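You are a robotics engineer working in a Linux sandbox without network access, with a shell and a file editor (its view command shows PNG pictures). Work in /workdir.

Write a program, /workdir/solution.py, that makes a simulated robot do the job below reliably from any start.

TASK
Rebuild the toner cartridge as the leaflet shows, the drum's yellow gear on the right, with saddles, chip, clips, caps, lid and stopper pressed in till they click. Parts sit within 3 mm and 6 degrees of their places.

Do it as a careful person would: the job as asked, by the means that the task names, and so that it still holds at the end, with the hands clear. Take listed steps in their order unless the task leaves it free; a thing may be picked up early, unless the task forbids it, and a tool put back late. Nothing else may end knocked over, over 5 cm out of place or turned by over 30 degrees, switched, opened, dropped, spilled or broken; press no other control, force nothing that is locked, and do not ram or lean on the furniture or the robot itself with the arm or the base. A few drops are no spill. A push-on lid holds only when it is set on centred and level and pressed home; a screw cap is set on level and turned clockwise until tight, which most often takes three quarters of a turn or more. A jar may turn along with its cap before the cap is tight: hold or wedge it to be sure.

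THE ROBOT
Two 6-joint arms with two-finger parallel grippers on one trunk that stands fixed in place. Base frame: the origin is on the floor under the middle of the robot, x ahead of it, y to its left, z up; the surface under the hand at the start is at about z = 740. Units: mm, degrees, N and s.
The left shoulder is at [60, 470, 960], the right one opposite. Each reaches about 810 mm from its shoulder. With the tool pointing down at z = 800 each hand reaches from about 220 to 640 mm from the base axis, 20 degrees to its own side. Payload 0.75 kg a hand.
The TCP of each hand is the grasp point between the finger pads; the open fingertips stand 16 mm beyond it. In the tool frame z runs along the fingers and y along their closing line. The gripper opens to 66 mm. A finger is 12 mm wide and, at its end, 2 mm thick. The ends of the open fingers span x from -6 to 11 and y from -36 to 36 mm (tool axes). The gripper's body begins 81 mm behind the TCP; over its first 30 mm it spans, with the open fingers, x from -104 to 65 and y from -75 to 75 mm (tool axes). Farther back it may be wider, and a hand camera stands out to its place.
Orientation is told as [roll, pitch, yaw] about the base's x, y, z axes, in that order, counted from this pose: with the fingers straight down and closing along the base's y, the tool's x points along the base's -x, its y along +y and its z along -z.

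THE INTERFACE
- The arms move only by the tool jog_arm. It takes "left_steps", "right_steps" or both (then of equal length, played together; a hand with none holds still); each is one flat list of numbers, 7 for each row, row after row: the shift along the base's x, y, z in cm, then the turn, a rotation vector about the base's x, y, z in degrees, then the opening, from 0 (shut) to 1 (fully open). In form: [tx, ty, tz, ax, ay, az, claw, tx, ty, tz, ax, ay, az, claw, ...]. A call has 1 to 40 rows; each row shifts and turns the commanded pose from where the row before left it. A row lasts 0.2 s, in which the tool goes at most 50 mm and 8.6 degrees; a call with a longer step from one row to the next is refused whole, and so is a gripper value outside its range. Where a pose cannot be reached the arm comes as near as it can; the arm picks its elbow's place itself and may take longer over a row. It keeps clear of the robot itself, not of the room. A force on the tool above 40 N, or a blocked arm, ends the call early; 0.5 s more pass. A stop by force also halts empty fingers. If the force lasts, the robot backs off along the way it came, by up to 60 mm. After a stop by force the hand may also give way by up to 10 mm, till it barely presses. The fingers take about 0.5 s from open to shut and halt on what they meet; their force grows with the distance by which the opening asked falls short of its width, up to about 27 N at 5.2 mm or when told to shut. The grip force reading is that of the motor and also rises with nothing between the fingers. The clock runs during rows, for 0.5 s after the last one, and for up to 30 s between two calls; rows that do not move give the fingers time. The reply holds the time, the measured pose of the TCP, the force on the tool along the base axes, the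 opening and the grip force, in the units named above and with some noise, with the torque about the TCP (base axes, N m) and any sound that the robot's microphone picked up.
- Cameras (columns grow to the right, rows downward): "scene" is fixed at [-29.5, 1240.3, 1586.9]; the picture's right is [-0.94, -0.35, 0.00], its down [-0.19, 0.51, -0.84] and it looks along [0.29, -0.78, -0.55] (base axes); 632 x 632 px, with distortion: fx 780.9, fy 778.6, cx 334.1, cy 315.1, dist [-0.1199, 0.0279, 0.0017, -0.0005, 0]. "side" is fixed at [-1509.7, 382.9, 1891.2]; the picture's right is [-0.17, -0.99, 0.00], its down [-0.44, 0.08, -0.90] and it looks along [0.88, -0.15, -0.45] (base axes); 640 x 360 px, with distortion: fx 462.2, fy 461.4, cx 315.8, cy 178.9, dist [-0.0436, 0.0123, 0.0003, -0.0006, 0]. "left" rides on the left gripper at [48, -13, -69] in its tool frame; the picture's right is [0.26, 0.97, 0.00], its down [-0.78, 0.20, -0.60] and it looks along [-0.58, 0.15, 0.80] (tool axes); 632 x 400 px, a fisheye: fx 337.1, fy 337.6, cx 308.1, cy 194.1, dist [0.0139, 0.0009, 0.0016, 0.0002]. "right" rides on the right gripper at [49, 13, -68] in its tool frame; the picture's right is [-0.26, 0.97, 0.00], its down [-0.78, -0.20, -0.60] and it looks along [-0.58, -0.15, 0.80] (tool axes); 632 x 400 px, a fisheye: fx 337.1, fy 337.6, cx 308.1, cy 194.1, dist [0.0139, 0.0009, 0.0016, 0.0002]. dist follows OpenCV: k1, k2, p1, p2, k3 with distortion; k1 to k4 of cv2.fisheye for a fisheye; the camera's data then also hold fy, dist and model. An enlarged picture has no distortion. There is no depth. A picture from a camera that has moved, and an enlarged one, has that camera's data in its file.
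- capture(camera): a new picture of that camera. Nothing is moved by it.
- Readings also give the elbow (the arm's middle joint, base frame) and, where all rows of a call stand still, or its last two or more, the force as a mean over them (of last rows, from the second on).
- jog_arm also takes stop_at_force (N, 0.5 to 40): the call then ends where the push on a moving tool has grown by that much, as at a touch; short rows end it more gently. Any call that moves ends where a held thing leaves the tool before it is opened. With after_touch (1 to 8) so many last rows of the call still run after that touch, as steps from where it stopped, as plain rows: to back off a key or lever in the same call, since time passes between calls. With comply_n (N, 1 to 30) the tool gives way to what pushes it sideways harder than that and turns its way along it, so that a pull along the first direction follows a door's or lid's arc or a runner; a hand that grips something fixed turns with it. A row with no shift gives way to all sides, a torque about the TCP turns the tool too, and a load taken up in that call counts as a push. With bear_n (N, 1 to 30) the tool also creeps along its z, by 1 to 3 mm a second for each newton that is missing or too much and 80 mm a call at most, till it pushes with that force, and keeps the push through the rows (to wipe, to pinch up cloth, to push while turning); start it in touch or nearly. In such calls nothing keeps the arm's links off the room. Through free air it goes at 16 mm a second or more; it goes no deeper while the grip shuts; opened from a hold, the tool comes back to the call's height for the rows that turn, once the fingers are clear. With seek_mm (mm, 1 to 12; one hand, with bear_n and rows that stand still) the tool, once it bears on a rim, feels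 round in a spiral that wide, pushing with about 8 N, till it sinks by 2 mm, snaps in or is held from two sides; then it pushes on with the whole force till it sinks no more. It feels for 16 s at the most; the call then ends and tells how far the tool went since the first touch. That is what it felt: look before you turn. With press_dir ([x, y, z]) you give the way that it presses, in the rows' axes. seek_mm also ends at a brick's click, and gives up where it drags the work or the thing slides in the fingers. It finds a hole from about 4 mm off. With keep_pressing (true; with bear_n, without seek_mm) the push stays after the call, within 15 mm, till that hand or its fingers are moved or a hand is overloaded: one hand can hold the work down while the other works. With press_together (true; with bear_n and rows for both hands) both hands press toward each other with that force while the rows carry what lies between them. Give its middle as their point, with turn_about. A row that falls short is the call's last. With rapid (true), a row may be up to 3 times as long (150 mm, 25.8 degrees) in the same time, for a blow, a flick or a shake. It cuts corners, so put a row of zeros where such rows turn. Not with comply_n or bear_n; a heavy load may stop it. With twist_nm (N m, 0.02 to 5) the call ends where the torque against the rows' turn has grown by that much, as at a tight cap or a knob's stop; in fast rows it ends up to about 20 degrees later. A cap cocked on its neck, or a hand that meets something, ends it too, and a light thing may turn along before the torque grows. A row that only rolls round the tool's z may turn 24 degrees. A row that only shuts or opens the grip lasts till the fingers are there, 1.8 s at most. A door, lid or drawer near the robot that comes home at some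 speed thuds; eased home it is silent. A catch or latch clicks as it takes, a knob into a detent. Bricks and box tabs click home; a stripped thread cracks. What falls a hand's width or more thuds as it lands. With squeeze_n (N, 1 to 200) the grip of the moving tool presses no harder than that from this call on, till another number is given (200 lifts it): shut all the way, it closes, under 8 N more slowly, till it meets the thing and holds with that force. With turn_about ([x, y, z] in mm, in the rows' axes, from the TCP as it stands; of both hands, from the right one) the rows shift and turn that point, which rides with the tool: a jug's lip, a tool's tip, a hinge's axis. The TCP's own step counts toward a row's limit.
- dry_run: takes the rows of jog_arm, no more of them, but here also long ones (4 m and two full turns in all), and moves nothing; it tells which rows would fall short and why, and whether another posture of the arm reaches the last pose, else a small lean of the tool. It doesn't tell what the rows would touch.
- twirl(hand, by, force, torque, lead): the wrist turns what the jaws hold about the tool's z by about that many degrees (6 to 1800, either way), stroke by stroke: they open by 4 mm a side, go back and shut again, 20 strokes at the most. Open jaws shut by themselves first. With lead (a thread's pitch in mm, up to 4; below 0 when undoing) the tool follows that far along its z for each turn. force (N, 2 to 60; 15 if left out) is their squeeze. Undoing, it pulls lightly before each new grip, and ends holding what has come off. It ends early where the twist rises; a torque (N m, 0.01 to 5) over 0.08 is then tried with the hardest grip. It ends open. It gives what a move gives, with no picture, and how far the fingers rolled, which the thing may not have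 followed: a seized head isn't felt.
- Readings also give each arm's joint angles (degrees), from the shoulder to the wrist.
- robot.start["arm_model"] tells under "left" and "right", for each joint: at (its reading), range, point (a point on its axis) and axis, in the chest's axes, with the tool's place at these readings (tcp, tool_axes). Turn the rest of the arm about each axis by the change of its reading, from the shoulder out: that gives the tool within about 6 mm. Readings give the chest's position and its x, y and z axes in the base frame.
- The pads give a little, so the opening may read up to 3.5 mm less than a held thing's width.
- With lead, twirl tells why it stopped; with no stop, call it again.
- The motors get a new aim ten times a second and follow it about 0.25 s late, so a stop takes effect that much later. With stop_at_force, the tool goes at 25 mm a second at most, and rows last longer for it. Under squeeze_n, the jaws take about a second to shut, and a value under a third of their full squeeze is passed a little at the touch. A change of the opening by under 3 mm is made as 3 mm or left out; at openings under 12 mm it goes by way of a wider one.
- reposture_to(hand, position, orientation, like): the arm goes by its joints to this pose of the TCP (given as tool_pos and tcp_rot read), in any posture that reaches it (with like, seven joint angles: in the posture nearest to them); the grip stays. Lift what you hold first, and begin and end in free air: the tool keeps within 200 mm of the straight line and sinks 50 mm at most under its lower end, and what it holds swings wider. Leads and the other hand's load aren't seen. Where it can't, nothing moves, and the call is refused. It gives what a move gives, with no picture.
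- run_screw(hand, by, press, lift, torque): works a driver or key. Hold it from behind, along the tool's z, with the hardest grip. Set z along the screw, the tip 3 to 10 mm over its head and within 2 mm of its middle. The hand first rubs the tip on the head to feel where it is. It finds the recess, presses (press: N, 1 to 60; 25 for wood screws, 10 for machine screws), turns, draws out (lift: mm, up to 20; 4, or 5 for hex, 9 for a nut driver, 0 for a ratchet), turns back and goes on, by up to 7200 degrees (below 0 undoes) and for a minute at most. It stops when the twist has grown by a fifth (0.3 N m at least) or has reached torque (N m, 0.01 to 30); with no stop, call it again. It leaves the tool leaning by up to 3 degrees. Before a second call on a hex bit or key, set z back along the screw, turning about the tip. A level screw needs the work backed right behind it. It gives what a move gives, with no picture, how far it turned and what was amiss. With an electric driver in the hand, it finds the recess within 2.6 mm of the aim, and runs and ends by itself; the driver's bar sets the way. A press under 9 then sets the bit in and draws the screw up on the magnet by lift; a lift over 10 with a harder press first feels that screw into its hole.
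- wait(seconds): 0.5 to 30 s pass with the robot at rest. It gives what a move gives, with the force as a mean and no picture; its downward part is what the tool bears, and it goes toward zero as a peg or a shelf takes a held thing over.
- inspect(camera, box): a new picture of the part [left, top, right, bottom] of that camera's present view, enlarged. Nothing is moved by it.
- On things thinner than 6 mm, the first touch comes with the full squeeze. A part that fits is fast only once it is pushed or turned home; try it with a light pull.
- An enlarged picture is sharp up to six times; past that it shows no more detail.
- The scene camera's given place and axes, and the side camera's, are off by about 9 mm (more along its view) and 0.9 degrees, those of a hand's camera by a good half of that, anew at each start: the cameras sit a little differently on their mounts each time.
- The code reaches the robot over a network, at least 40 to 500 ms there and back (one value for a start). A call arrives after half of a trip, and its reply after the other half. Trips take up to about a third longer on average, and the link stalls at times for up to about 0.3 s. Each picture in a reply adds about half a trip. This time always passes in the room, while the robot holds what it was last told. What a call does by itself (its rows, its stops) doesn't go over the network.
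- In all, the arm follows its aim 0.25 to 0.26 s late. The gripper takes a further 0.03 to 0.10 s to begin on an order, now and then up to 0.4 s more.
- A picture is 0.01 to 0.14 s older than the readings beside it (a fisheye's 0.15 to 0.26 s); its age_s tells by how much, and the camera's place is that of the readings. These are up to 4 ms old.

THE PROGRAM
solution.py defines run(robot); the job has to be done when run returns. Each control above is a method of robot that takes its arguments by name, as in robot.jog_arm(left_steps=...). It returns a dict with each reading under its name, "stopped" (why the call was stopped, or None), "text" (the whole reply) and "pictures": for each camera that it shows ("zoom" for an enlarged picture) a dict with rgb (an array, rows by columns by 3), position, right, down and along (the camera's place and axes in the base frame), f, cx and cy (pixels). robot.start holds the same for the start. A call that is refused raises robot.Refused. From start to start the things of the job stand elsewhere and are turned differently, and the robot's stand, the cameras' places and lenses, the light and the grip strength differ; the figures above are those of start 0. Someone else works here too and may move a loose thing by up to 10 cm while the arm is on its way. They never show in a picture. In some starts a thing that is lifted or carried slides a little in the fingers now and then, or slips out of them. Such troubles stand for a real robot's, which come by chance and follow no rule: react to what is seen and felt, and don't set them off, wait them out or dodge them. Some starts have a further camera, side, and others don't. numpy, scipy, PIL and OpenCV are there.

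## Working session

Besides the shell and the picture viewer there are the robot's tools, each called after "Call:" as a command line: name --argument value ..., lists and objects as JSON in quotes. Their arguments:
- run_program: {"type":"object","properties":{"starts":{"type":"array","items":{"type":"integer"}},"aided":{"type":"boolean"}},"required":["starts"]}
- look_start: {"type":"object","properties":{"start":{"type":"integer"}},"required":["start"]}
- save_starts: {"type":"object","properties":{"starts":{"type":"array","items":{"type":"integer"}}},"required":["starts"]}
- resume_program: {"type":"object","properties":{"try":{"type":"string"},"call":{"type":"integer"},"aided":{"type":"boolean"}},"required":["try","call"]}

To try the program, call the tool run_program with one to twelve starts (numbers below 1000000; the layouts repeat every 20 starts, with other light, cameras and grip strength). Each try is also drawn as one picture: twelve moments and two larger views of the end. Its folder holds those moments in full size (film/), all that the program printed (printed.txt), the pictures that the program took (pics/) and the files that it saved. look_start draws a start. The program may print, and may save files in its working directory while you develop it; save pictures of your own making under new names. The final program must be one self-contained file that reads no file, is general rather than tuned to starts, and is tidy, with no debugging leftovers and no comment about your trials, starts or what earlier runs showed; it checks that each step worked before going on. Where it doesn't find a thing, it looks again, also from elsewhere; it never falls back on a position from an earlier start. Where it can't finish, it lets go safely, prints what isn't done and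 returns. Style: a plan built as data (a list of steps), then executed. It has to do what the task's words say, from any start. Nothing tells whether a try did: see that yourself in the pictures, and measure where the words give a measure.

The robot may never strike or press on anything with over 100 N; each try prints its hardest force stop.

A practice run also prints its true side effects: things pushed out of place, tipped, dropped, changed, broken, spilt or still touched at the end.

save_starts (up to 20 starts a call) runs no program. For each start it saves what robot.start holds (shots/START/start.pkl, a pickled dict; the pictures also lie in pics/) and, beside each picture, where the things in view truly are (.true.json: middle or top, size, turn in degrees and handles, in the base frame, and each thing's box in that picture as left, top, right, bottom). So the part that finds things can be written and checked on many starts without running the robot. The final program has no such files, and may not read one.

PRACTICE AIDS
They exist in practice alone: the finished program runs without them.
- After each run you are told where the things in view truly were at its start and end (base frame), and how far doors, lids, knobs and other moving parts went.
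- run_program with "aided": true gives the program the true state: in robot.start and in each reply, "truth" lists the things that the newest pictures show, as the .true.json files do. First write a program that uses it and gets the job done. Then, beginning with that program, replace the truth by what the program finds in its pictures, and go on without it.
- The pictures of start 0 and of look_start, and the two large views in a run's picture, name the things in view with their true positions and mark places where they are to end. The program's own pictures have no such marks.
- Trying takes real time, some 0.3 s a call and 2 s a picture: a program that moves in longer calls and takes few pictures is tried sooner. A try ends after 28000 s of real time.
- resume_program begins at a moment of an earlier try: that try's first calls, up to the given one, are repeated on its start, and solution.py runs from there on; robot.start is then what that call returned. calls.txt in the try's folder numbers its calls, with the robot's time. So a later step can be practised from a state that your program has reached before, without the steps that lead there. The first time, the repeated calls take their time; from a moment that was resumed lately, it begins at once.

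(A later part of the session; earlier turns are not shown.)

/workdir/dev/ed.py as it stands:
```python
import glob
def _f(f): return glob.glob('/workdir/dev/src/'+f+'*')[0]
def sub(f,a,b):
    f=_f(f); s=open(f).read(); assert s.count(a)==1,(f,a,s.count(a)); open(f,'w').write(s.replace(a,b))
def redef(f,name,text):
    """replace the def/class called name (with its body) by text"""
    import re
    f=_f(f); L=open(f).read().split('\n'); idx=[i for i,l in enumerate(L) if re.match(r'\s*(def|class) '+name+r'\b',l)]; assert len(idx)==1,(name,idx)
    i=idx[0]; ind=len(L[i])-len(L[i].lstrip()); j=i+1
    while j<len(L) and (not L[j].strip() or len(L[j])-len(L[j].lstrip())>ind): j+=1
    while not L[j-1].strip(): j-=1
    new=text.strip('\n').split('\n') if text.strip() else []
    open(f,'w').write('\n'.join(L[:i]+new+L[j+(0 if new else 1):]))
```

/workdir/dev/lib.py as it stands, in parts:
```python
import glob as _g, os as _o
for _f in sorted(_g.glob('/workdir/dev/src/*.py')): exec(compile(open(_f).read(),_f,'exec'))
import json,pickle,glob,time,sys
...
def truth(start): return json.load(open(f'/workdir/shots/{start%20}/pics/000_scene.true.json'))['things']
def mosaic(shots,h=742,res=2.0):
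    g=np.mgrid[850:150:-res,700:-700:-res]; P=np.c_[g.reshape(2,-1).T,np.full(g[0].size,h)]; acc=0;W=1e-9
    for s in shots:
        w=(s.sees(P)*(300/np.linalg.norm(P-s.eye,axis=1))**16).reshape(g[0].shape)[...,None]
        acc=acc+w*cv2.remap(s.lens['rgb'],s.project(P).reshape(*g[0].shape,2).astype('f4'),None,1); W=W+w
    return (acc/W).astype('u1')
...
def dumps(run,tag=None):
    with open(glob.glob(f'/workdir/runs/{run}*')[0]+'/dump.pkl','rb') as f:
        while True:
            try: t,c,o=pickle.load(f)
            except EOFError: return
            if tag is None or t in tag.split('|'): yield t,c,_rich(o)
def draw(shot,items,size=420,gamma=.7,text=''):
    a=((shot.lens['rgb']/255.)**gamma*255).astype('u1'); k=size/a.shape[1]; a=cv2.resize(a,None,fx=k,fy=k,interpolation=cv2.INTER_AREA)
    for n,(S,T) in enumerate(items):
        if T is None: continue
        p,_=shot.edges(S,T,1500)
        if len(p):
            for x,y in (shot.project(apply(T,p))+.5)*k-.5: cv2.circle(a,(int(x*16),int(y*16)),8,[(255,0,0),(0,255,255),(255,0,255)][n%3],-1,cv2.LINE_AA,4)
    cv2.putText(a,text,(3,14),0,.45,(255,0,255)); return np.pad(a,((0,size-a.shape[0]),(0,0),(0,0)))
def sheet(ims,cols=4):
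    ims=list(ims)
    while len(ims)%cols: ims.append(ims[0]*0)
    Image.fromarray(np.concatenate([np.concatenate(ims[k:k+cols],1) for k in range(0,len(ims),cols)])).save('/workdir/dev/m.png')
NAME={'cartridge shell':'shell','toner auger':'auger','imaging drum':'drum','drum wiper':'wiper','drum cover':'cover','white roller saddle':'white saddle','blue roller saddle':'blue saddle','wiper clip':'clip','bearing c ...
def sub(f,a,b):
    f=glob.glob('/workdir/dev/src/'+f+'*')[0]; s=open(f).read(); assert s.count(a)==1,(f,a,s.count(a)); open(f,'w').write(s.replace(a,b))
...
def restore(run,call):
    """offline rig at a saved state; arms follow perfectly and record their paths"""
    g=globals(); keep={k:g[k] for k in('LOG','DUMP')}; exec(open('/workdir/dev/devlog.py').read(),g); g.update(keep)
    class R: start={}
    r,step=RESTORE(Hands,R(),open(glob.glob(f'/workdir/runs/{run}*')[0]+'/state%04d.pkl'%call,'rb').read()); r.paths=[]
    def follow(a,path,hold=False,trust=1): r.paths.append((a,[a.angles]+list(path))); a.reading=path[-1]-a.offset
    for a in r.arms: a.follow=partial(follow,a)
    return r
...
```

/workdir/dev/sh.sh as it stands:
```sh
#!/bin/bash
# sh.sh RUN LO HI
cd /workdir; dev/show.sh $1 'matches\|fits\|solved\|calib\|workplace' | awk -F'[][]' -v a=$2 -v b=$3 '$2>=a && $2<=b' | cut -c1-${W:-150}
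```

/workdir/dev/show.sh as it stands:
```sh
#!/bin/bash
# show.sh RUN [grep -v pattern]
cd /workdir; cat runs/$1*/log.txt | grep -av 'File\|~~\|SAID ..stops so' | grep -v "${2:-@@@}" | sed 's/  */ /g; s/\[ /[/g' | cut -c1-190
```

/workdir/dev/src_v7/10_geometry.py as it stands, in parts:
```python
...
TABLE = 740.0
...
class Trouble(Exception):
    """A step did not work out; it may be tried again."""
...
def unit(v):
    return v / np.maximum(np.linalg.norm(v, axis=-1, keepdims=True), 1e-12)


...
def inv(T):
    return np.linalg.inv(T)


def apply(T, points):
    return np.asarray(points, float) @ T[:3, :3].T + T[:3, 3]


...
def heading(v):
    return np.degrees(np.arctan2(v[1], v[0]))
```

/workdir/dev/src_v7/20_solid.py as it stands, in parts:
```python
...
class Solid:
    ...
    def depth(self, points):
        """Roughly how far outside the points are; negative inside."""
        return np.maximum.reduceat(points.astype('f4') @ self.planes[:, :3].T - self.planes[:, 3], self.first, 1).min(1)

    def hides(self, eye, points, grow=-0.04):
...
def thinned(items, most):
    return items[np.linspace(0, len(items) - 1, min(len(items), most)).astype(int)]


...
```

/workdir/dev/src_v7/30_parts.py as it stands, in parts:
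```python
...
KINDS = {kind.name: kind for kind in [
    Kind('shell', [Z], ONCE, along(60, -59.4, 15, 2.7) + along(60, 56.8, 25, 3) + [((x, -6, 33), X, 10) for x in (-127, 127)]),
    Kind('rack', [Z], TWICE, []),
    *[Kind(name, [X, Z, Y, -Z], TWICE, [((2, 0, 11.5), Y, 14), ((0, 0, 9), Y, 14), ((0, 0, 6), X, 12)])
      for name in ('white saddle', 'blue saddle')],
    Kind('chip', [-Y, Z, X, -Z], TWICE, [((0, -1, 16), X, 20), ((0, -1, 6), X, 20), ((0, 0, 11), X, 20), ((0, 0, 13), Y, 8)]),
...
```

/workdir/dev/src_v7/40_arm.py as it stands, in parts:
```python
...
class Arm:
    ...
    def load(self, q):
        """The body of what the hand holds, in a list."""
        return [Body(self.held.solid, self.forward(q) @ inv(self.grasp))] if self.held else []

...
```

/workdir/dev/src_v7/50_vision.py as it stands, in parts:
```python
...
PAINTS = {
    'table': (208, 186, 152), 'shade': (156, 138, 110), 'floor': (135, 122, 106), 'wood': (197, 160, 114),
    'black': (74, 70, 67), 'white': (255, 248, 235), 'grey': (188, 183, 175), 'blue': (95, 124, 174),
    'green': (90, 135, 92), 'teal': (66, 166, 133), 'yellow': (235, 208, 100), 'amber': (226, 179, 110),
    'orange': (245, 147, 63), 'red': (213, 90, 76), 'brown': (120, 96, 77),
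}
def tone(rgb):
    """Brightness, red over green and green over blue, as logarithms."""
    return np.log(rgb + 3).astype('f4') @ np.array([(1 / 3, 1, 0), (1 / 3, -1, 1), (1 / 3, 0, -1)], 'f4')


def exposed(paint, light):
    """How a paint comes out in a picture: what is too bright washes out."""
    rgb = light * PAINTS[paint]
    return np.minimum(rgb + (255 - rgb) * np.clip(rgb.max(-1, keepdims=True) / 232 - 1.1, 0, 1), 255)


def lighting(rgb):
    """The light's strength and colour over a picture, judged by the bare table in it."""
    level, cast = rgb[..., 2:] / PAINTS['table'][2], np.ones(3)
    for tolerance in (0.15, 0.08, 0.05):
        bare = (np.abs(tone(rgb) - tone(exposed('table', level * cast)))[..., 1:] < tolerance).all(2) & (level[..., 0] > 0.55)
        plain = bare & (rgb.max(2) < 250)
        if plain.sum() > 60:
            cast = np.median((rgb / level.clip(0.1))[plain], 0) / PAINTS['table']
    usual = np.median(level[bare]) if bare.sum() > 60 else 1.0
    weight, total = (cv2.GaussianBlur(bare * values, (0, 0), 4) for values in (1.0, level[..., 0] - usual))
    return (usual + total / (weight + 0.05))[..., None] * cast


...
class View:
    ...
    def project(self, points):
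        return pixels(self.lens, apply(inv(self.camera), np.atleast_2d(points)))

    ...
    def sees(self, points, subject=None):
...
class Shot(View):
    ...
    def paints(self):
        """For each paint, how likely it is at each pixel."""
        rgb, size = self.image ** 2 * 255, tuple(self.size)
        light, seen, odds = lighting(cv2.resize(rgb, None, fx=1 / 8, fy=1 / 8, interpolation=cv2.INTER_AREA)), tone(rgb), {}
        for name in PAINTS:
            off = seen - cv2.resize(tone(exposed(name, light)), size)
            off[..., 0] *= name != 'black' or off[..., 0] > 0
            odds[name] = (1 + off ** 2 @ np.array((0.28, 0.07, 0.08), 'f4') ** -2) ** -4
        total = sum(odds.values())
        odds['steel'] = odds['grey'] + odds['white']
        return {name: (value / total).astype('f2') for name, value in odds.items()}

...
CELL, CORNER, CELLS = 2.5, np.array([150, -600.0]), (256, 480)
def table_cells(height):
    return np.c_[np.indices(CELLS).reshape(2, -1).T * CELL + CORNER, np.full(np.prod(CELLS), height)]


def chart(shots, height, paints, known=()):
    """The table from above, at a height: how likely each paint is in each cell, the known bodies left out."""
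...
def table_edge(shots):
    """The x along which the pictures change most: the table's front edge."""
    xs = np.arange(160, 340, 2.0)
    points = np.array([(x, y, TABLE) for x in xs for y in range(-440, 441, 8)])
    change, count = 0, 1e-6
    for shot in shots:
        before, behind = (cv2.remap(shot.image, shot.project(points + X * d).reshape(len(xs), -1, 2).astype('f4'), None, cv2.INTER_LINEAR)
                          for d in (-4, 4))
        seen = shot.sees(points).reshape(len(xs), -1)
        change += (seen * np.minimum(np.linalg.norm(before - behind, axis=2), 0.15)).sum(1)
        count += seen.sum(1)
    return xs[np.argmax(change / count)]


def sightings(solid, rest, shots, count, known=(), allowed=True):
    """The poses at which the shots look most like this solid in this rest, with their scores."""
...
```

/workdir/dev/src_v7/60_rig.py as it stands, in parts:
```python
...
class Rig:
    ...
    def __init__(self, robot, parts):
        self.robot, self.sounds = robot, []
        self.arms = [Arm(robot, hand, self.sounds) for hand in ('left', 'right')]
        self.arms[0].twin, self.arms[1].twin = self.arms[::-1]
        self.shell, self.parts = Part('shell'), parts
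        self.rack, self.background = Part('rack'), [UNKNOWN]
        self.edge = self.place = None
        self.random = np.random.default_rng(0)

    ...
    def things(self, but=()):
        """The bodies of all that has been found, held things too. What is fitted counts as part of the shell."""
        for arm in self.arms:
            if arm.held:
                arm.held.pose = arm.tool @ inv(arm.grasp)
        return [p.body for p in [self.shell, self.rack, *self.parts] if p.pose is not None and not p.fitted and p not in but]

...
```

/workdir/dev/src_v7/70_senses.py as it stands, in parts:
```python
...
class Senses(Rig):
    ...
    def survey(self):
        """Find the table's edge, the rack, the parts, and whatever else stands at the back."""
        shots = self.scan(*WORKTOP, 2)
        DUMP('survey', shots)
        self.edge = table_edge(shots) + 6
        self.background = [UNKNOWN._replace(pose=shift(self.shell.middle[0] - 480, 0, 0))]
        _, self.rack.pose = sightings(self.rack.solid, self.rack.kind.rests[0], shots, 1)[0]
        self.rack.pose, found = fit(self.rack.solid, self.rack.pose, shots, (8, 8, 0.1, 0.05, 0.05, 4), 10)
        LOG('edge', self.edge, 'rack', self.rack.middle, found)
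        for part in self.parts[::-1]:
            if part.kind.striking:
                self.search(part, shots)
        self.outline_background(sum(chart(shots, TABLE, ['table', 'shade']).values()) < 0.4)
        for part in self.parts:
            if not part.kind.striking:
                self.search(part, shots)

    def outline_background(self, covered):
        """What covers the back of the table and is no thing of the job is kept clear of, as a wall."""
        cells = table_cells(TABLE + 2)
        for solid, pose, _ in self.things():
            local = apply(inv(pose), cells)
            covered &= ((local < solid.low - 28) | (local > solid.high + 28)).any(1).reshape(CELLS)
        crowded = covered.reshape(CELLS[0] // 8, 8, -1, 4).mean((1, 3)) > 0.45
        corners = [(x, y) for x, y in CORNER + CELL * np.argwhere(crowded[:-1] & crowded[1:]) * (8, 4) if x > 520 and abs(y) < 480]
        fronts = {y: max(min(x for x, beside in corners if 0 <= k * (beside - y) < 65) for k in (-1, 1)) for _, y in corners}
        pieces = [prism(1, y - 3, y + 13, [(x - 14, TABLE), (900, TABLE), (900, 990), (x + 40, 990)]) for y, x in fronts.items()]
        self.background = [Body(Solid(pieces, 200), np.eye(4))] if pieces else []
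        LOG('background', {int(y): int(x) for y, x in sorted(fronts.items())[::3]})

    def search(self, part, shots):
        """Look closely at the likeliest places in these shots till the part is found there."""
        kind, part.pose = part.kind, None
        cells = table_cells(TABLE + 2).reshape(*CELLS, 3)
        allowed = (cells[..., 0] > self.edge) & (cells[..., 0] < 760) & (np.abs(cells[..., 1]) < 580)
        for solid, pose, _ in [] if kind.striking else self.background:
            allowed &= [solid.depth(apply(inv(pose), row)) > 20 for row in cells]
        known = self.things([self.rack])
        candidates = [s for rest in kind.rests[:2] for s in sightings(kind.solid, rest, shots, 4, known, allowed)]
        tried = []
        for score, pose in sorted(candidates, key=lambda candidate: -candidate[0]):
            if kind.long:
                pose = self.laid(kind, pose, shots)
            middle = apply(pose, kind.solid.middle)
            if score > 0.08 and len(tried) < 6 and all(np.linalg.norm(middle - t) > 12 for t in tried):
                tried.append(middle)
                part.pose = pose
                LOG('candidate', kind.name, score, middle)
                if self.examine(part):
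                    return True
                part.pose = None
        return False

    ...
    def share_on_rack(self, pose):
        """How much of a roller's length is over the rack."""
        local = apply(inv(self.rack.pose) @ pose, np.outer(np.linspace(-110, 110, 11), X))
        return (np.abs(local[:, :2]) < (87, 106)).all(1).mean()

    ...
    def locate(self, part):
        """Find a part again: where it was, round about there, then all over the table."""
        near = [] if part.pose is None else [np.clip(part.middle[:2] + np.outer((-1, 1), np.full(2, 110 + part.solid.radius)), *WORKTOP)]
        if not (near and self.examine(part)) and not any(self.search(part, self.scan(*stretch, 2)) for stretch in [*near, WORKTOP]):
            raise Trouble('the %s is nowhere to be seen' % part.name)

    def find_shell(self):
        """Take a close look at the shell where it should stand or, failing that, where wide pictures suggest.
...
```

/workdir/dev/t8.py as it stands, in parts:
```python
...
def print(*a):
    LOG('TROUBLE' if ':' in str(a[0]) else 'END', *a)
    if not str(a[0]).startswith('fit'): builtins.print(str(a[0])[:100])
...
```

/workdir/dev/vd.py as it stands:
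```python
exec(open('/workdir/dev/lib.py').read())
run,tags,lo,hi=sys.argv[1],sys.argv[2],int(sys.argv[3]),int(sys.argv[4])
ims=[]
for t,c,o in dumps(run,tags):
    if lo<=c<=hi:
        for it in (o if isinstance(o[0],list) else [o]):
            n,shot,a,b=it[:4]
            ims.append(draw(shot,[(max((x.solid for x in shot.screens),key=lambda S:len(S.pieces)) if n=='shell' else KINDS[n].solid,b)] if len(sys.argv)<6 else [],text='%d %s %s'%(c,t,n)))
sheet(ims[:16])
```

```bash
cd /workdir; export OMP_NUM_THREADS=1 OPENBLAS_NUM_THREADS=1; cat > dev/paints3.py <<'E'
exec(open('/workdir/dev/lib.py').read())
import re
rows=[]
for d in sorted(glob.glob('/workdir/runs/04[2-9]*')):
    run=d.split('/')[-1]
    if not _o.path.exists(d+'/dump.pkl'): continue
    m=re.search(r'\[(\d+)\] STATE 2\n',open(d+'/log.txt').read())
    if not m: continue
    shots=None; poses=[]
    for t,c,o in dumps(run,'survey|recognise'):
        if c>int(m[1]): break
        if t=='survey': shots=o
        else: poses.append((o[0],o[3]))
    T=truth(int(run.split('start')[1]))
    poses=[(n,P) for n,P in poses if min(np.linalg.norm(np.array(t['centre'][:2])-apply(P,KINDS[n].solid.middle)[:2]) for t in T if NAME.get(t['name'],t['name'])==n)<15]
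    for s in shots:
        rgb=s.image**2*255; light=cv2.resize(lighting(cv2.resize(rgb,None,fx=1/8,fy=1/8,interpolation=cv2.INTER_AREA)),tuple(s.size))
        for n,P in poses:
            S=KINDS[n].solid; top=np.flatnonzero(((S.normals@P[2,:3])>0.8)&S.paints.astype(bool)); top=top[~S.hides(apply(inv(P),Z*1e4),S.skin[top])]
            for paint in set(S.paints[top]):
                pts=apply(P,S.skin[thinned(top[S.paints[top]==paint],60)]); pts=pts[s.sees(pts)&(np.linalg.norm(pts-s.eye,axis=1)<420)]
                if len(pts)>10:
                    u,v=s.project(pts).round().astype(int).T
                    rows.append((run,n,paint,np.median(rgb[v,u],0),np.median(light[v,u],0),unit(s.eye-pts.mean(0))))
pickle.dump(rows,open('/workdir/dev/paints3.pkl','wb'))
E
time python3 dev/paints3.py; cat > dev/t_q.py <<'E'
exec(open('/workdir/dev/lib.py').read())
rows=pickle.load(open('/workdir/dev/paints3.pkl','rb'))
for key in sorted({(r[1],r[2]) for r in rows}):
    if key[1]=='steel': continue
    R=[r for r in rows if (r[1],r[2])==key]; off=np.array([tone(r[3])-tone(exposed(key[1],r[4])) for r in R])
    print('%-30s'%' '.join(key),len(R),tone(np.array(PAINTS[key[1]],float))[1:],*[np.percentile(off[:,k],[2,10,50,90,98]).round(2) for k in range(3)])
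E
python3 dev/t_q.py
```

```text
auger white                    271 [0.03 0.05] [-0.08 -0.04  0.02  0.08  0.13] [-0.03  0.    0.02  0.04  0.05] [0.   0.02 0.04 0.06 0.08]
blue saddle blue               150 [-0.26 -0.33] [-0.18 -0.12  0.06  0.15  0.18] [-0.03 -0.    0.05  0.09  0.12] [-0.06 -0.02  0.05  0.09  0.12]
cap grey                       304 [0.03 0.04] [-0.11 -0.06 -0.02  0.02  0.05] [-0.    0.    0.01  0.02  0.03] [-0.03 -0.02 -0.01  0.01  0.02]
charge roller black            255 [0.05 0.04] [-0.27 -0.22 -0.14 -0.06  0.01] [-0.01 -0.    0.01  0.04  0.05] [-0.01  0.    0.02  0.06  0.11]
chip green                     147 [-0.39  0.37] [-0.11  0.04  0.19  0.28  0.31] [-0.1  -0.01  0.12  0.24  0.33] [-0.11 -0.09 -0.03  0.08  0.15]
clip yellow                    278 [0.12 0.72] [0.01 0.04 0.1  0.14 0.17] [-0.08 -0.06  0.01  0.05  0.06] [-0.29 -0.16 -0.05  0.06  0.13]
cover orange                   234 [0.5  0.82] [-0.07 -0.02  0.06  0.14  0.19] [-0.12 -0.06  0.03  0.08  0.09] [-0.25 -0.17  0.02  0.2   0.29]
developer roller brown         263 [0.22 0.21] [-0.12 -0.02  0.16  0.27  0.33] [-0.03 -0.01  0.01  0.02  0.03] [-0.06 -0.05 -0.03 -0.    0.04]
developer roller white         85 [0.03 0.05] [-0.03 -0.02  0.05  0.12  0.19] [-0.03 -0.01  0.01  0.03  0.04] [-0.03 -0.01  0.03  0.05  0.05]
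drum teal                      256 [-0.9   0.22] [0.03 0.07 0.15 0.25 0.28] [0.01 0.05 0.16 0.27 0.34] [-0.05 -0.04 -0.01  0.01  0.02]
lid black                      271 [0.05 0.04] [0.03 0.08 0.18 0.29 0.33] [-0.03 -0.02 -0.01  0.01  0.03] [-0.03 -0.02 -0.01  0.01  0.03]
lid blue                       206 [-0.26 -0.33] [0.   0.06 0.12 0.18 0.22] [-0.1  -0.07 -0.03  0.03  0.04] [-0.09 -0.08 -0.04  0.    0.03]
lid white                      194 [0.03 0.05] [-0.28 -0.17 -0.05  0.06  0.11] [-0.03 -0.02  0.01  0.02  0.03] [-0.07 -0.04 -0.02  0.01  0.02]
stopper red                    158 [0.84 0.16] [-0.03  0.01  0.1   0.17  0.2 ] [-0.21 -0.13 -0.05  0.04  0.09] [-0.04 -0.03 -0.01  0.03  0.06]
white saddle white             154 [0.03 0.05] [-0.16 -0.08 -0.02  0.03  0.07] [-0.01  0.    0.01  0.03  0.04] [-0.01  0.    0.03  0.05  0.06]
wiper amber                    246 [0.23 0.48] [-0.11 -0.07  0.01  0.07  0.11] [-0.07 -0.03  0.02  0.07  0.08] [-0.13 -0.08  0.02  0.2   0.27]
real	0m17.152s
user	0m16.329s
sys	0m0.740s
```

```bash
cd /workdir; export OMP_NUM_THREADS=1 OPENBLAS_NUM_THREADS=1; cp -r dev/src /tmp/src_old; python3 - <<'E'
exec(open('/workdir/dev/ed.py').read())
sub('50',"""            odds[name] = (1 + off ** 2 @ np.array((0.28, 0.07, 0.08), 'f4') ** -2) ** -4
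        total = sum(odds.values())
        odds['steel'] = odds['grey'] + odds['white']
""","""            odds[name] = (1 + (off @ strictness(name)) ** 2 @ np.ones(3, 'f4')) ** -4
        total = sum(odds.values())
        odds['steel'] = odds['grey'] + odds['white']
        odds['orange'] += odds['amber']
""")
sub('50','''def lighting(rgb):''','''def strictness(paint):
    """The matrix that measures a difference of tone by how much that paint's varies; a sheen makes strong colours pale."""
    rgb = np.array(PAINTS[paint], float)
    sheen = (tone(rgb + 25) - tone(rgb)) * (0, 1, 1)
    return np.linalg.cholesky(inv(np.diag((0.28, 0.07, 0.08)) ** 2 + np.outer(sheen, sheen))).astype('f4')


def lighting(rgb):''')
E
cat > dev/rank2.py <<'E'
import sys
src=open('/workdir/dev/lib.py').read()
if sys.argv[1]=='old': src=src.replace('/workdir/dev/src/*.py','/tmp/src_old/*.py')
exec(src)
import re
out=[]
for d in sorted(glob.glob('/workdir/runs/04[3-9]*')):
    run=d.split('/')[-1]
    if not _o.path.exists(d+'/dump.pkl') or len(sys.argv)>2 and run.split('start')[1] not in sys.argv[2:]: continue
    m=re.search(r'\[(\d+)\] STATE 2\n',open(d+'/log.txt').read())
    if not m: continue
    r=restore(run,int(m[1])); shots=next(dumps(run,'survey'))[2]; T=truth(int(run.split('start')[1]))
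    saved={p:p.pose for p in r.parts}
    for p in r.parts: p.pose=None
    order=[p for p in r.parts[::-1] if p.kind.striking]+[p for p in r.parts if not p.kind.striking]
    cells = table_cells(TABLE + 2).reshape(*CELLS, 3); base=(cells[..., 0] > r.edge) & (cells[..., 0] < 760) & (np.abs(cells[..., 1]) < 580); free=base.copy()
    for solid, pose, _ in r.background: free &= [solid.depth(apply(inv(pose), row)) > 20 for row in cells]
    for p in order:
        k=p.kind; C=[s for rest in k.rests[:2] for s in sightings(k.solid,rest,shots,4,r.things([r.rack]),base if k.striking else free)]
        tr=[np.array(t['centre'][:2]) for t in T if NAME.get(t['name'],t['name'])==p.name]
        dist=[min(np.linalg.norm(apply(P,k.solid.middle)[:2]-t) for t in tr) for _,P in C]
        good=max([s for (s,_),e in zip(C,dist) if e<(30 if k.long else 12)],default=0); bad=max([s for (s,_),e in zip(C,dist) if e>(110 if k.long else 40)],default=0)
        out.append((p.name,run[4:],round(float(good),2),round(float(bad),2))); p.pose=saved[p]
for n in dict.fromkeys(o[0] for o in out):
    R=[o for o in out if o[0]==n]; g=np.array([o[2] for o in R]); b=np.array([o[3] for o in R])
    print('%-17s'%n,len(R),'good',np.percentile(g,[0,5,50]).round(2),'bad',np.percentile(b,[50,95,100]).round(2),[o[1:] for o in sorted(R,key=lambda o:o[2]-o[3])[:2]])
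E
(python3 dev/rank2.py old > /tmp/old.txt 2>&1 &) ; time python3 dev/rank2.py new; sleep 20; cat /tmp/old.txt
```

```text
cover             41 good [0.82 0.94 0.98] bad [0. 0. 0.] [('start87', 0.82, 0.0), ('start83', 0.92, 0.0)]
wiper             41 good [0.58 0.64 0.76] bad [0.   0.   0.34] [('start67', 0.58, 0.34), ('start87', 0.58, 0.0)]
lid               41 good [0.6  0.69 0.79] bad [0.24 0.31 0.33] [('start87', 0.6, 0.24), ('start85', 0.73, 0.33)]
drum              41 good [0.71 0.75 0.82] bad [0.31 0.35 0.36] [('start90', 0.76, 0.35), ('start77', 0.78, 0.34)]
developer roller  41 good [0.65 0.67 0.74] bad [0.29 0.36 0.36] [('start99', 0.65, 0.36), ('start80', 0.67, 0.33)]
charge roller     41 good [0.75 0.78 0.84] bad [0.52 0.7  0.76] [('start61', 0.81, 0.76), ('start68', 0.75, 0.65)]
chip              41 good [0.55 0.6  0.74] bad [0.17 0.39 0.5 ] [('start59', 0.55, 0.35), ('start79', 0.6, 0.32)]
white saddle      41 good [0.   0.53 0.7 ] bad [0.53 0.62 0.64] [('start74', 0.0, 0.51), ('start87', 0.56, 0.58)]
blue saddle       41 good [0.87 0.89 0.93] bad [0.   0.03 0.04] [('start71', 0.89, 0.02), ('start78', 0.87, 0.0)]
auger             41 good [0.54 0.6  0.67] bad [0.   0.32 0.64] [('start77', 0.6, 0.64), ('start90', 0.63, 0.29)]
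stopper           41 good [0.88 0.92 0.96] bad [0.   0.05 0.13] [('start64', 0.93, 0.13), ('start57', 0.88, 0.0)]
cap               82 good [0.55 0.69 0.82] bad [0.17 0.31 0.35] [('start87', 0.55, 0.22), ('start87', 0.56, 0.22)]
clip              82 good [0.36 0.62 0.89] bad [0.01 0.04 0.12] [('start87', 0.36, 0.08), ('start87', 0.38, 0.08)]
Traceback (most recent call last):
  File "/workdir/dev/rank2.py", line 15, in <module>
    order=[p for p in r.parts[::-1] if p.kind.striking]+[p for p in r.parts if not p.kind.striking]
                                       ^^^^^^^^^^^^^^^
AttributeError: 'Kind' object has no attribute 'striking'
real	9m14.415s
user	9m13.693s
sys	0m7.099s
```

```bash
cd /workdir; export OMP_NUM_THREADS=1 OPENBLAS_NUM_THREADS=1; cat > dev/t_q.py <<'E'
exec(open('/workdir/dev/lib.py').read())
import re
ims=[]
for run in ('043_start61','044_start68'):
    m=re.search(r'\[(\d+)\] STATE 2\n',open('runs/'+run+'/log.txt').read())
    r=restore(run,int(m[1])); shots=next(dumps(run,'survey'))[2]
    for p in r.parts:
        if p.name=='charge roller' or not p.kind.striking: p.pose=None
    cells = table_cells(TABLE + 2).reshape(*CELLS, 3); base=(cells[..., 0] > r.edge) & (cells[..., 0] < 760) & (np.abs(cells[..., 1]) < 580)
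    k=KINDS['charge roller']; C=[s for rest in k.rests[:2] for s in sightings(k.solid,rest,shots,4,r.things([r.rack]),base)]
    print([(round(float(s),2),*P[:3,3].round().astype(int).tolist(),round(heading(P[:,0]))) for s,P in C]); ims.append(mosaic(shots))
Image.fromarray(np.concatenate(ims,1)).save('dev/m.png')
E
python3 dev/t_q.py
```

```text
[(0.78, 385, 300, 746, 98), (0.72, 168, -188, 746, 84), (0.61, 172, 160, 746, 80), (0.59, 185, 200, 746, 87), (0.81, 388, 295, 762, 98), (0.76, 170, -198, 762, 80), (0.61, 195, 222, 762, -91), (0.6, 172, 155, 762, -105)]
[(0.71, 445, 245, 746, 101), (0.63, 695, 545, 746, 0), (0.55, 455, 205, 746, -77), (0.52, 435, 285, 746, 101), (0.75, 448, 240, 762, -77), (0.65, 692, 542, 762, 0), (0.56, 460, 198, 762, -77), (0.55, 438, 280, 762, 101)]
```

View /workdir/dev/m.png

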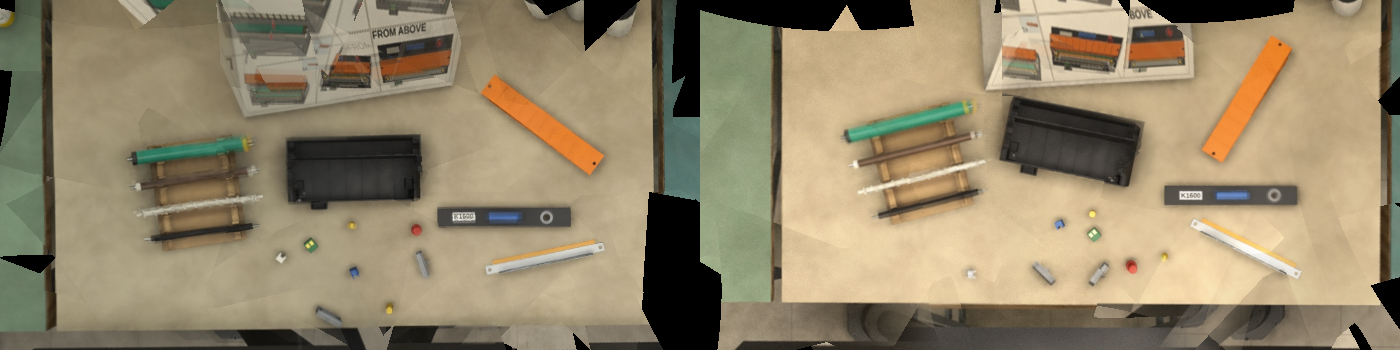

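```bash
cd /workdir; python3 - <<'E'
import glob,re,collections
S=collections.defaultdict(list)
for d in sorted(glob.glob('runs/04[0-9]*')):
    try: L=open(d+'/log.txt').read()
    except: continue
    m=re.search(r'edge ([\d.]+) rack',L)
    if m: S[int(d.split('start')[1])%20].append(int(float(m[1])))
print(dict(sorted(S.items())))
E
```

```text
{0: [250, 248], 1: [166, 200], 2: [252, 252], 3: [294, 296, 296], 4: [292, 292], 5: [196, 194, 194], 6: [240, 240, 238, 238, 240], 7: [250, 250, 250, 250, 252], 8: [248, 248, 250, 250, 250], 9: [242, 244, 240], 10: [242, 244, 244, 244, 244, 242], 11: [246, 244, 246], 12: [240, 242, 242, 240], 13: [246, 246, 246], 14: [298, 296, 298], 15: [248, 246, 244], 16: [196, 194], 17: [250, 248, 248], 18: [294, 292, 292, 292], 19: [244, 246, 246]}
```

```bash
cd /workdir; export OMP_NUM_THREADS=1 OPENBLAS_NUM_THREADS=1; rm -rf /tmp/src_old; python3 - <<'E'
exec(open('/workdir/dev/ed.py').read())
sub('50',"xs = np.arange(160, 340, 2.0)","xs = np.arange(178, 340, 2.0)")
sub('70',"""        self.outline_background(sum(chart(shots, TABLE, ['table', 'shade']).values()) < 0.4)
        for part in self.parts:
""","""        self.covered = sum(chart(shots, TABLE, ['table', 'shade']).values()) < 0.4
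        self.outline_background()
        for part in sorted(self.parts, key=lambda part: not part.kind.long):
""")
sub('70',"def outline_background(self, covered):","def outline_background(self):")
sub('70',"            covered &= ((local","            self.covered &= ((local")
sub('70',"crowded = covered.reshape","crowded = self.covered.reshape")
sub('70',"""            raise Trouble('the %s is nowhere to be seen' % part.name)
""","""            raise Trouble('the %s is nowhere to be seen' % part.name)
        self.outline_background()
""")
sub('60',"self.edge = self.place = None","self.edge = self.covered = self.place = None")
sub('70',"""        candidates = [s for rest in kind.rests[:2] for s in sightings(kind.solid, rest, shots, 4, known, allowed)]
""","""        candidates = [(score + 0.2 * (kind.rolls and self.share_on_rack(pose) > 0.5), pose)
                      for rest in kind.rests[:2] for score, pose in sightings(kind.solid, rest, shots, 4, known, allowed)]
""")
E
W=150 dev/sh.sh 049_start86 275 400 | grep -v "shell \|approach\|press " | head -70
```

```text
[275] close in 0.03 [0.54 1.37 0.04]
[276] gripped 18.9 20 [0.2 0.42 -0.86 -0.21 0.14 -0.02]
[278] in hand chip 0.88 [1.71 -0.12 -1.31 -0.36 -0.97 -0.31] 18.9 True
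[282] in hand chip 0.92 [0.19 0.02 -0.14 0.09 -0.16 -0.01] 18.9 True
[282] joint 0.77 0.82 [1.24 0.48 1.35 -0.08 0.17 -0.14]
[286] observer True [1.43]
[289] in hand chip 0.93 [-0.07 -0.01 0.06 0.2 -0.2 0.17] 18.9 True
[289] joint 0.77 0.88 [0.28 0.14 0.19 0.08 0.08 0.13]
[292] down (0, 0) [-0.3 0.87 8.68 -0.3 0.87 8.68]
[294] pressed False [-0.38 0.84 8.61 -0.38 0.84 8.61]
[298] in hand chip 0.92 [0.04 0.03 -0.16 -0.01 -0.26 0.03] 18.9 True
[298] joint 0.79 0.89 [-0.02 0.54 -0.17 0.05 0.02 -0.14]
[298] rests [-0.27 0.9 8.9 -0.27 0.9 8.9 ]
[302] in hand chip 0.94 [-0.31 -0.05 0.59 0.17 0.09 0.22] 18.9 True
[302] joint 0.76 0.89 [-0.1 0.09 -0.29 -0. 0.02 -0. ]
[306] down (0, 0) [-0.28 -0.2 7.15 -0.28 -0.2 7.15]
[312] pressed False [-0.43 -0.31 4.31 -0.43 -0.31 4.31]
[316] in hand chip 0.91 [0.12 0.06 -0.13 -0.08 0.44 -0.38] 18.9 True
[316] joint 0.81 0.87 [-0.14 -0.07 0.61 -0.07 0.05 0.07]
[316] rests [-0.1 -0.11 4.5 -0.1 -0.11 4.5 ]
[320] in hand chip 0.94 [-0.11 -0.06 0.06 0.24 -0.7 0.43] 18.9 True
[320] joint 0.77 0.88 [-0.27 -0.34 -0.11 0. -0.07 0.08]
[323] down (1, 0) [0.26 0.14 7.09 0.26 0.14 7.09]
[329] pressed False [0.16 -0.14 4.49 0.16 -0.14 4.49]
[333] in hand chip 0.9 [-0.1 0.03 0.19 0.14 0.26 -0.08] 18.9 True
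[333] joint 0.8 0.89 [0.21 -0.58 0.02 0.06 0. 0.1 ]
[333] rests [-0.07 -0.14 4.61 -0.07 -0.14 4.61]
[337] in hand chip 0.87 [-0.11 0.01 0.26 -0.05 -0.47 0.27] 18.9 True
[337] joint 0.75 0.89 [-0.4 -0.85 -0.46 0.1 -0.05 0.2 ]
[339] down (-1, 0) [-1.72 0.07 8.18 -1.72 0.07 8.18]
[341] pressed False [-1.84 -0.03 8.18 -1.84 -0.03 8.18]
[345] in hand chip 0.9 [0.08 0.03 -0.25 0.08 -0.26 -0.08] 18.9 True
[345] joint 0.76 0.85 [-0.21 0.02 0.39 -0.13 0.01 -0.08]
[345] rests [-1.62 0.11 8.29 -1.62 0.11 8.29]
[349] in hand chip 0.94 [-0.17 -0.01 0.3 0.14 0.04 0.22] 18.9 True
[349] joint 0.78 0.88 [0.01 -0.05 -0.24 0.02 0.02 -0.05]
[354] down (0, 1) [0.16 1.07 9.25 0.16 1.07 9.25]
[356] pressed False [-0.6 1.66 8.78 -0.6 1.66 8.78]
[360] in hand chip 0.85 [-0. -0.09 -0.16 0.06 -0.25 -0.23] 18.9 True
[360] joint 0.77 0.91 [0.8 0.9 0.27 -0.06 -0.04 -0.05]
[360] rests [0.61 1.15 9.04 0.61 1.15 9.04]
[364] in hand chip 0.96 [-0.31 -0.08 0.6 0.11 0.09 0.05] 18.9 True
[364] joint 0.77 0.9 [-0.18 0.03 -0.2 -0. 0.04 -0.12]
[367] down (0, -1) [-0.52 -0.84 7.56 -0.52 -0.84 7.56]
[373] pressed False [-0.95 -1.17 4.34 -0.95 -1.17 4.34]
[377] in hand chip 0.88 [0.04 0.06 0.13 -0.16 0.51 -0.18] 18.9 True
[377] joint 0.8 0.86 [-0.42 1.5 0.2 0.07 -0.01 -0.13]
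[377] rests [-0.02 -0.16 4.4 -0.02 -0.16 4.4 ]
[378] TROUBLE fit the chip: the chip does not go into its place
[386] in hand chip 0.89 [-0.26 -0.06 0.18 0.19 -0.83 0.23] 18.9 True
[390] close in 2.52 [-1.18 0.41 2.52]
[393] STEP 2 fit the chip
[398] recognise chip 1.16 0.33 [266.42 -58.64 751. ] [-0. -0. 1.] 179
[398] plan chip 0.58 L(266,-58,up2)0°w20=0.2 L(339,0,up2)0°w20=0.4
```

```bash
cd /workdir; export OMP_NUM_THREADS=1 OPENBLAS_NUM_THREADS=1; W=150 dev/sh.sh 049_start86 268 274;  W=150 dev/sh.sh 049_start86 306 312; W=150 dev/sh.sh 049_start86 398 430 | grep -v "shell \|joint"; python3 dev/vd.py 049_start86 hand 315 317; cp dev/m.png dev/m1.png;  python3 dev/vd.py 049_start86 hand 412 425; python3 -c "
from PIL import Image;import numpy as np
a,b=np.array(Image.open('dev/m1.png')),np.array(Image.open('dev/m.png')); Image.fromarray(np.concatenate([a[:420,:840],b[:420,:840]],1)).save('dev/m.png')"
```

```text
[271] find shell 0.68 [-0.68 -0.17 0.93 -0.13 0.42 -0.13]
[271] plan chip 0.4 R(268,-58,up2)0°w20=0.1 R(340,0,up2)0°w20=0.4
[273] last look chip 1.26 [0.37 0.57 0.06 0.11 -0.03 0.21]
[273] take chip right 32 [0.35 0.51 0.06 0.11 -0.03 0.21]
[274] approach 1 0.84
[306] down (0, 0) [-0.28 -0.2 7.15 -0.28 -0.2 7.15]
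[307] press 4 [-0.06 -0.1 -1.72] [1.2 2.2 6.7] 18.9
[308] press 8 [0.07 -0.11 -2.44] [-1. -1.9 12.1] 18.9
[309] press 12 [-0.03 0.09 -2.54] [2.1 3.2 18.3] 18.9
[310] press 16 [-0.07 0.05 -2.61] [-4. -6. 19.5] 18.9
[311] press 20 [-0.03 0.16 -2.73] [2.8 2.4 25.7] 18.9
[312] press 24 [-0.13 0.16 -2.83] [-1.9 -3.5 26.9] 18.9
[312] pressed False [-0.43 -0.31 4.31 -0.43 -0.31 4.31]
[398] recognise chip 1.16 0.33 [266.42 -58.64 751. ] [-0. -0. 1.] 179
[398] plan chip 0.58 L(266,-58,up2)0°w20=0.2 L(339,0,up2)0°w20=0.4
[403] last look chip 1.06 [0.8 -4.24 0.32 -0.12 0.04 0.23]
[403] take chip left 32 [0.83 -4.18 0.33 -0.12 0.04 0.23]
[404] approach 1 0.69
[405] close in 0.19 [-1.12 0.51 0.19]
[406] gripped 18.9 20 [-1.9 1.37 -0.67 0.52 0.08 -0.26]
[408] in hand chip 0.87 [1.12 0.29 -1.05 0.19 -1.37 0.2 ] 18.9 True
[411] in hand chip 0.9 [0.64 -0.28 1.41 -0.09 -0.26 0.18] 18.9 True
[415] observer True [1.41]
[418] in hand chip 0.88 [-0.51 0.21 1.14 -0.31 -0.04 -0.41] 18.9 True
[419] approach 1 0.36
[420] down (0, 0) [0.63 0.6 7.7 0.63 0.6 7.7 ]
[421] press 4 [-0.87 0.61 -1.43] [-2.9 7.6 5.9] 18.9
[422] press 8 [-0.65 0.42 -3.23] [-0.2 1.6 9.7] 18.9
[423] SAID ['heard: snap']
[423] press 12 [-1. 0.64 -7.72] [2.6 -3.2 10.3] 18.9
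[423] pressed True [0.01 -0.4 -0.03 0.01 -0.4 -0.03]
[430] STATE 3
[430] STEP 3 fit the white saddle
[430] plan white saddle 5.64 R(277,48,up0)38°w14=1.1 R(381,38,up2)52°w14=4.5
```

View /workdir/dev/m.png

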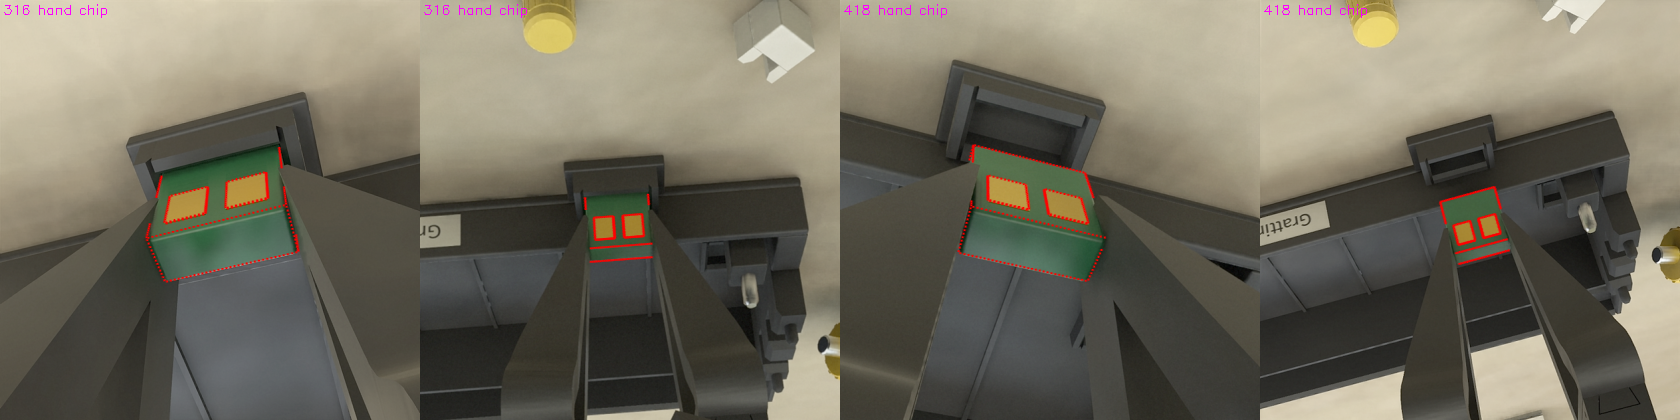

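```bash
cd /workdir; export OMP_NUM_THREADS=1 OPENBLAS_NUM_THREADS=1; W=130 dev/sh.sh 049_start91 880 1030 | grep -v "\] shell \|approach\|joint\|in hand" | head -70
```

```text
[884] find shell 0.69 [0.14 0.72 0.39 -0.06 0.05 0.26]
[884] STATE 15
[884] STEP 15 fit the clip
[884] plan clip 2.91 R(390,-161,up0)45°w13=1.5 R(357,-102,up2)45°w13=1.4
[890] last look clip 0.86 [2.5 -2.5 0.37 0.01 0.01 -0.98]
[890] take clip right 25 [2.33 -2.68 0.37 0.01 0.01 -0.98]
[893] close in 0.85 [0.04 0.08 1.23]
[894] gripped 11.1 13 [-0.13 0.34 0.56 -0.02 -0.12 -0.21]
[904] observer True [0.52]
[913] down (0, 0) [-0.39 0.23 9.44 -0.39 0.23 9.44]
[914] press 4 [0.71 0.66 0.14] [-0.8 2. 8.7] 11.1
[915] press 8 [1. 0.77 0.15] [-3. -1.6 14.4] 11.1
[915] pressed False [-1.18 1.24 9.59 -1.18 1.24 9.59]
[919] rests [-0.99 0.91 9.74 -0.99 0.91 9.74]
[927] down (0, 0) [-0.09 0.98 10.42 -0.09 0.98 10.42]
[928] press 4 [0.1 0. 0. ] [-5.2 -7. 9. ] 11.1
[929] press 8 [0.41 0.24 -0.08] [-2.9 0.1 13.3] 11.1
[929] pressed False [-0.34 1.39 10.34 -0.34 1.39 10.34]
[933] rests [-0.19 1.32 9.87 -0.19 1.32 9.87]
[941] down (1, 0) [0.95 0.69 9.61 0.95 0.69 9.61]
[942] press 4 [0.58 0.64 0.44] [-4.5 -6.2 8.6] 11.1
[943] press 8 [1. 1. 0.37] [-3.4 -3.7 13.4] 11.1
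[943] pressed False [-0.06 1.71 9.97 -0.06 1.71 9.97]
[947] rests [0.3 1.48 9.95 0.3 1.48 9.95]
[956] down (-1, 0) [-0.56 -0.27 10.11 -0.56 -0.27 10.11]
[957] press 4 [0.18 0.08 0. ] [-0.8 -0.2 7.6] 11.1
[958] press 8 [0.39 0.32 -0.08] [-1.5 1.1 12.8] 11.1
[958] pressed False [-0.88 0.12 10.03 -0.88 0.12 10.03]
[962] rests [-0.84 0.27 9.96 -0.84 0.27 9.96]
[969] down (0, 1) [-0.3 1.62 9.8 -0.3 1.62 9.8 ]
[970] press 4 [0.62 0.37 -0.07] [-1.2 2.1 9. ] 11.1
[971] press 8 [0.72 0.37 -0.06] [-5.2 -8. 13.2] 11.1
[971] pressed False [-0.68 2.35 9.73 -0.68 2.35 9.73]
[975] rests [-0.74 2.18 9.96 -0.74 2.18 9.96]
[982] down (0, -1) [0.21 -0.55 9.87 0.21 -0.55 9.87]
[983] press 4 [0.09 0.2 -0.06] [-2.7 -4.5 9. ] 11.1
[984] press 8 [0.28 0.31 -0.05] [-1.7 -2.8 13.7] 11.1
[984] pressed False [-0.1 -0.27 9.82 -0.1 -0.27 9.82]
[988] rests [0.62 -0.91 10.41 0.62 -0.91 10.41]
[989] TROUBLE fit the clip: the clip does not go into its place
[998] close in 0.63 [1.47 -0.2 0.63]
[1001] STEP 15 fit the clip
[1003] find shell 0.67 [0.13 0.96 0.19 0.09 0.06 0.02]
[1006] recognise clip 1.14 0.37 [396.63 -165.86 747.45] [1. -0. 0.] -36
[1006] plan clip 4.84 R(401,-170,up0)0°w13=0.1 R(358,-162,up0)0°w13=0.1 R(358,-162,up0)45°w13=1.0 R(358,-101,up2)45°w13=2.2
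[1010] last look clip 1.12 [-0.37 0.05 0.33 0.02 0.02 -0.56]
[1010] take clip right 25 [-0.29 0.11 0.34 0.02 0.02 -0.56]
[1014] close in 0.5 [0.83 0.73 0.5 ]
[1015] gripped 11.8 13 [0.92 0.62 0.1 0.09 -0.06 -0.17]
[1022] close in 0.53 [0.44 0.78 0.53]
[1025] plan clip 3.13 R(358,-161,up0)45°w13=1.0 R(358,-101,up2)45°w13=2.2
[1028] last look clip 0.98 [-1.18 -1.65 -0.72 -0.01 -0.02 -0.46]
[1028] take clip right 25 [-1.24 -1.79 -0.71 -0.01 -0.02 -0.46]
```

```bash
cd /workdir; export OMP_NUM_THREADS=1 OPENBLAS_NUM_THREADS=1; grep -a "clip" runs/049_start91/log.txt | grep -a "recognise\|plan\|in hand\|last look" | cut -c1-150 | head -24; cat > dev/t_q.py <<'E'
exec(open('/workdir/dev/lib.py').read())
ims=[]
for t,c,o in dumps('049_start91','recognise|hand'):
    for x in ([o] if t=='recognise' else o):
        if x[0]=='clip' and (c<300 or 885<c<910 or 1000<c<1011): ims.append(draw(x[1],[(KINDS['clip'].solid,x[3])],280,text=f'{c} {t}'))
sheet(ims[:18],6)
E
python3 dev/t_q.py
```

```text
[140]   recognise clip 1.23 0.28 [386.03 -19.8  747.35] [0. 0. 1.] 1
[142]   recognise clip 1.06 0.09 [439.44 -29.8  747.  ] [-0. -0. -1.] 0
[226] plan clip 1.95 R(386,-19,up2)0°w13=0.1 R(274,45,up2)0°w13=0.2 L(274,45,up2)0°w13=0.2 L(356,122,up2)0°w13=0.1
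[231]   last look clip 1.29 [ 0.5   0.5   0.6  -0.04  0.01 -8.59]
[236]     in hand clip 0.81 [-0.41 -0.06  0.9   0.3  -1.16  0.05] 11.8 True
[238]     in hand clip 0.81 [-0.03  0.   -0.01  0.17 -0.23  0.06] 11.8 True
[245] plan clip 7.3 R(439,-29,up2)45°w13=1.6 R(389,-160,up0)45°w13=1.2 R(389,-160,up0)38°w13=1.2 R(356,-102,up2)52°w13=1.8
[247]   last look clip 0.92 [-1.68 -0.06 -0.45 -0.02 -0.03 -0.22]
[254]     in hand clip 0.71 [-0.79  0.4   0.52 -0.22 -4.27  0.16] 11.8 True
[257]     in hand clip 0.6 [-0.   -0.34  1.48  0.11  0.91 -0.07] 11.8 True
[850] plan clip 0.5 L(273,46,up2)0°w13=0.2 L(358,121,up2)0°w13=0.2
[854]   last look clip 1.31 [ 0.19  0.8   1.3   0.05 -0.04  2.7 ]
[859]     in hand clip 0.93 [ 0.78 -0.01  0.87 -0.26 -2.18  0.04] 11.8 True
[862]     in hand clip 0.91 [ 0.04  0.02  0.02 -0.15  1.    0.03] 11.8 True
[869]     in hand clip 0.85 [-0.38  0.05  0.58  0.16 -0.75  0.02] 11.8 True
[884] plan clip 2.91 R(390,-161,up0)45°w13=1.5 R(357,-102,up2)45°w13=1.4
[890]   last look clip 0.86 [ 2.5  -2.5   0.37  0.01  0.01 -0.98]
[896]     in hand clip 0.69 [ 0.02  0.15  0.6   0.54 -1.58  0.69] 11.1 True
[901]     in hand clip 0.65 [-0.82 -0.42  1.96 -0.24 -3.83 -0.27] 11.1 True
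[907]     in hand clip 0.7 [ 0.63  0.44 -1.22 -0.59  0.17 -0.83] 11.1 True
[919]     in hand clip 0.75 [0.02 0.02 0.04 0.09 0.08 0.06] 11.1 True
[923]     in hand clip 0.54 [ 0.85  0.23 -0.37 -0.41  4.89 -0.38] 11.1 True
[933]     in hand clip 0.71 [-0.29 -0.08  0.2   0.21 -1.22  0.2 ] 11.1 True
[937]     in hand clip 0.7 [-0.16 -0.13  0.35  0.15  0.07  0.2 ] 11.1 True
```

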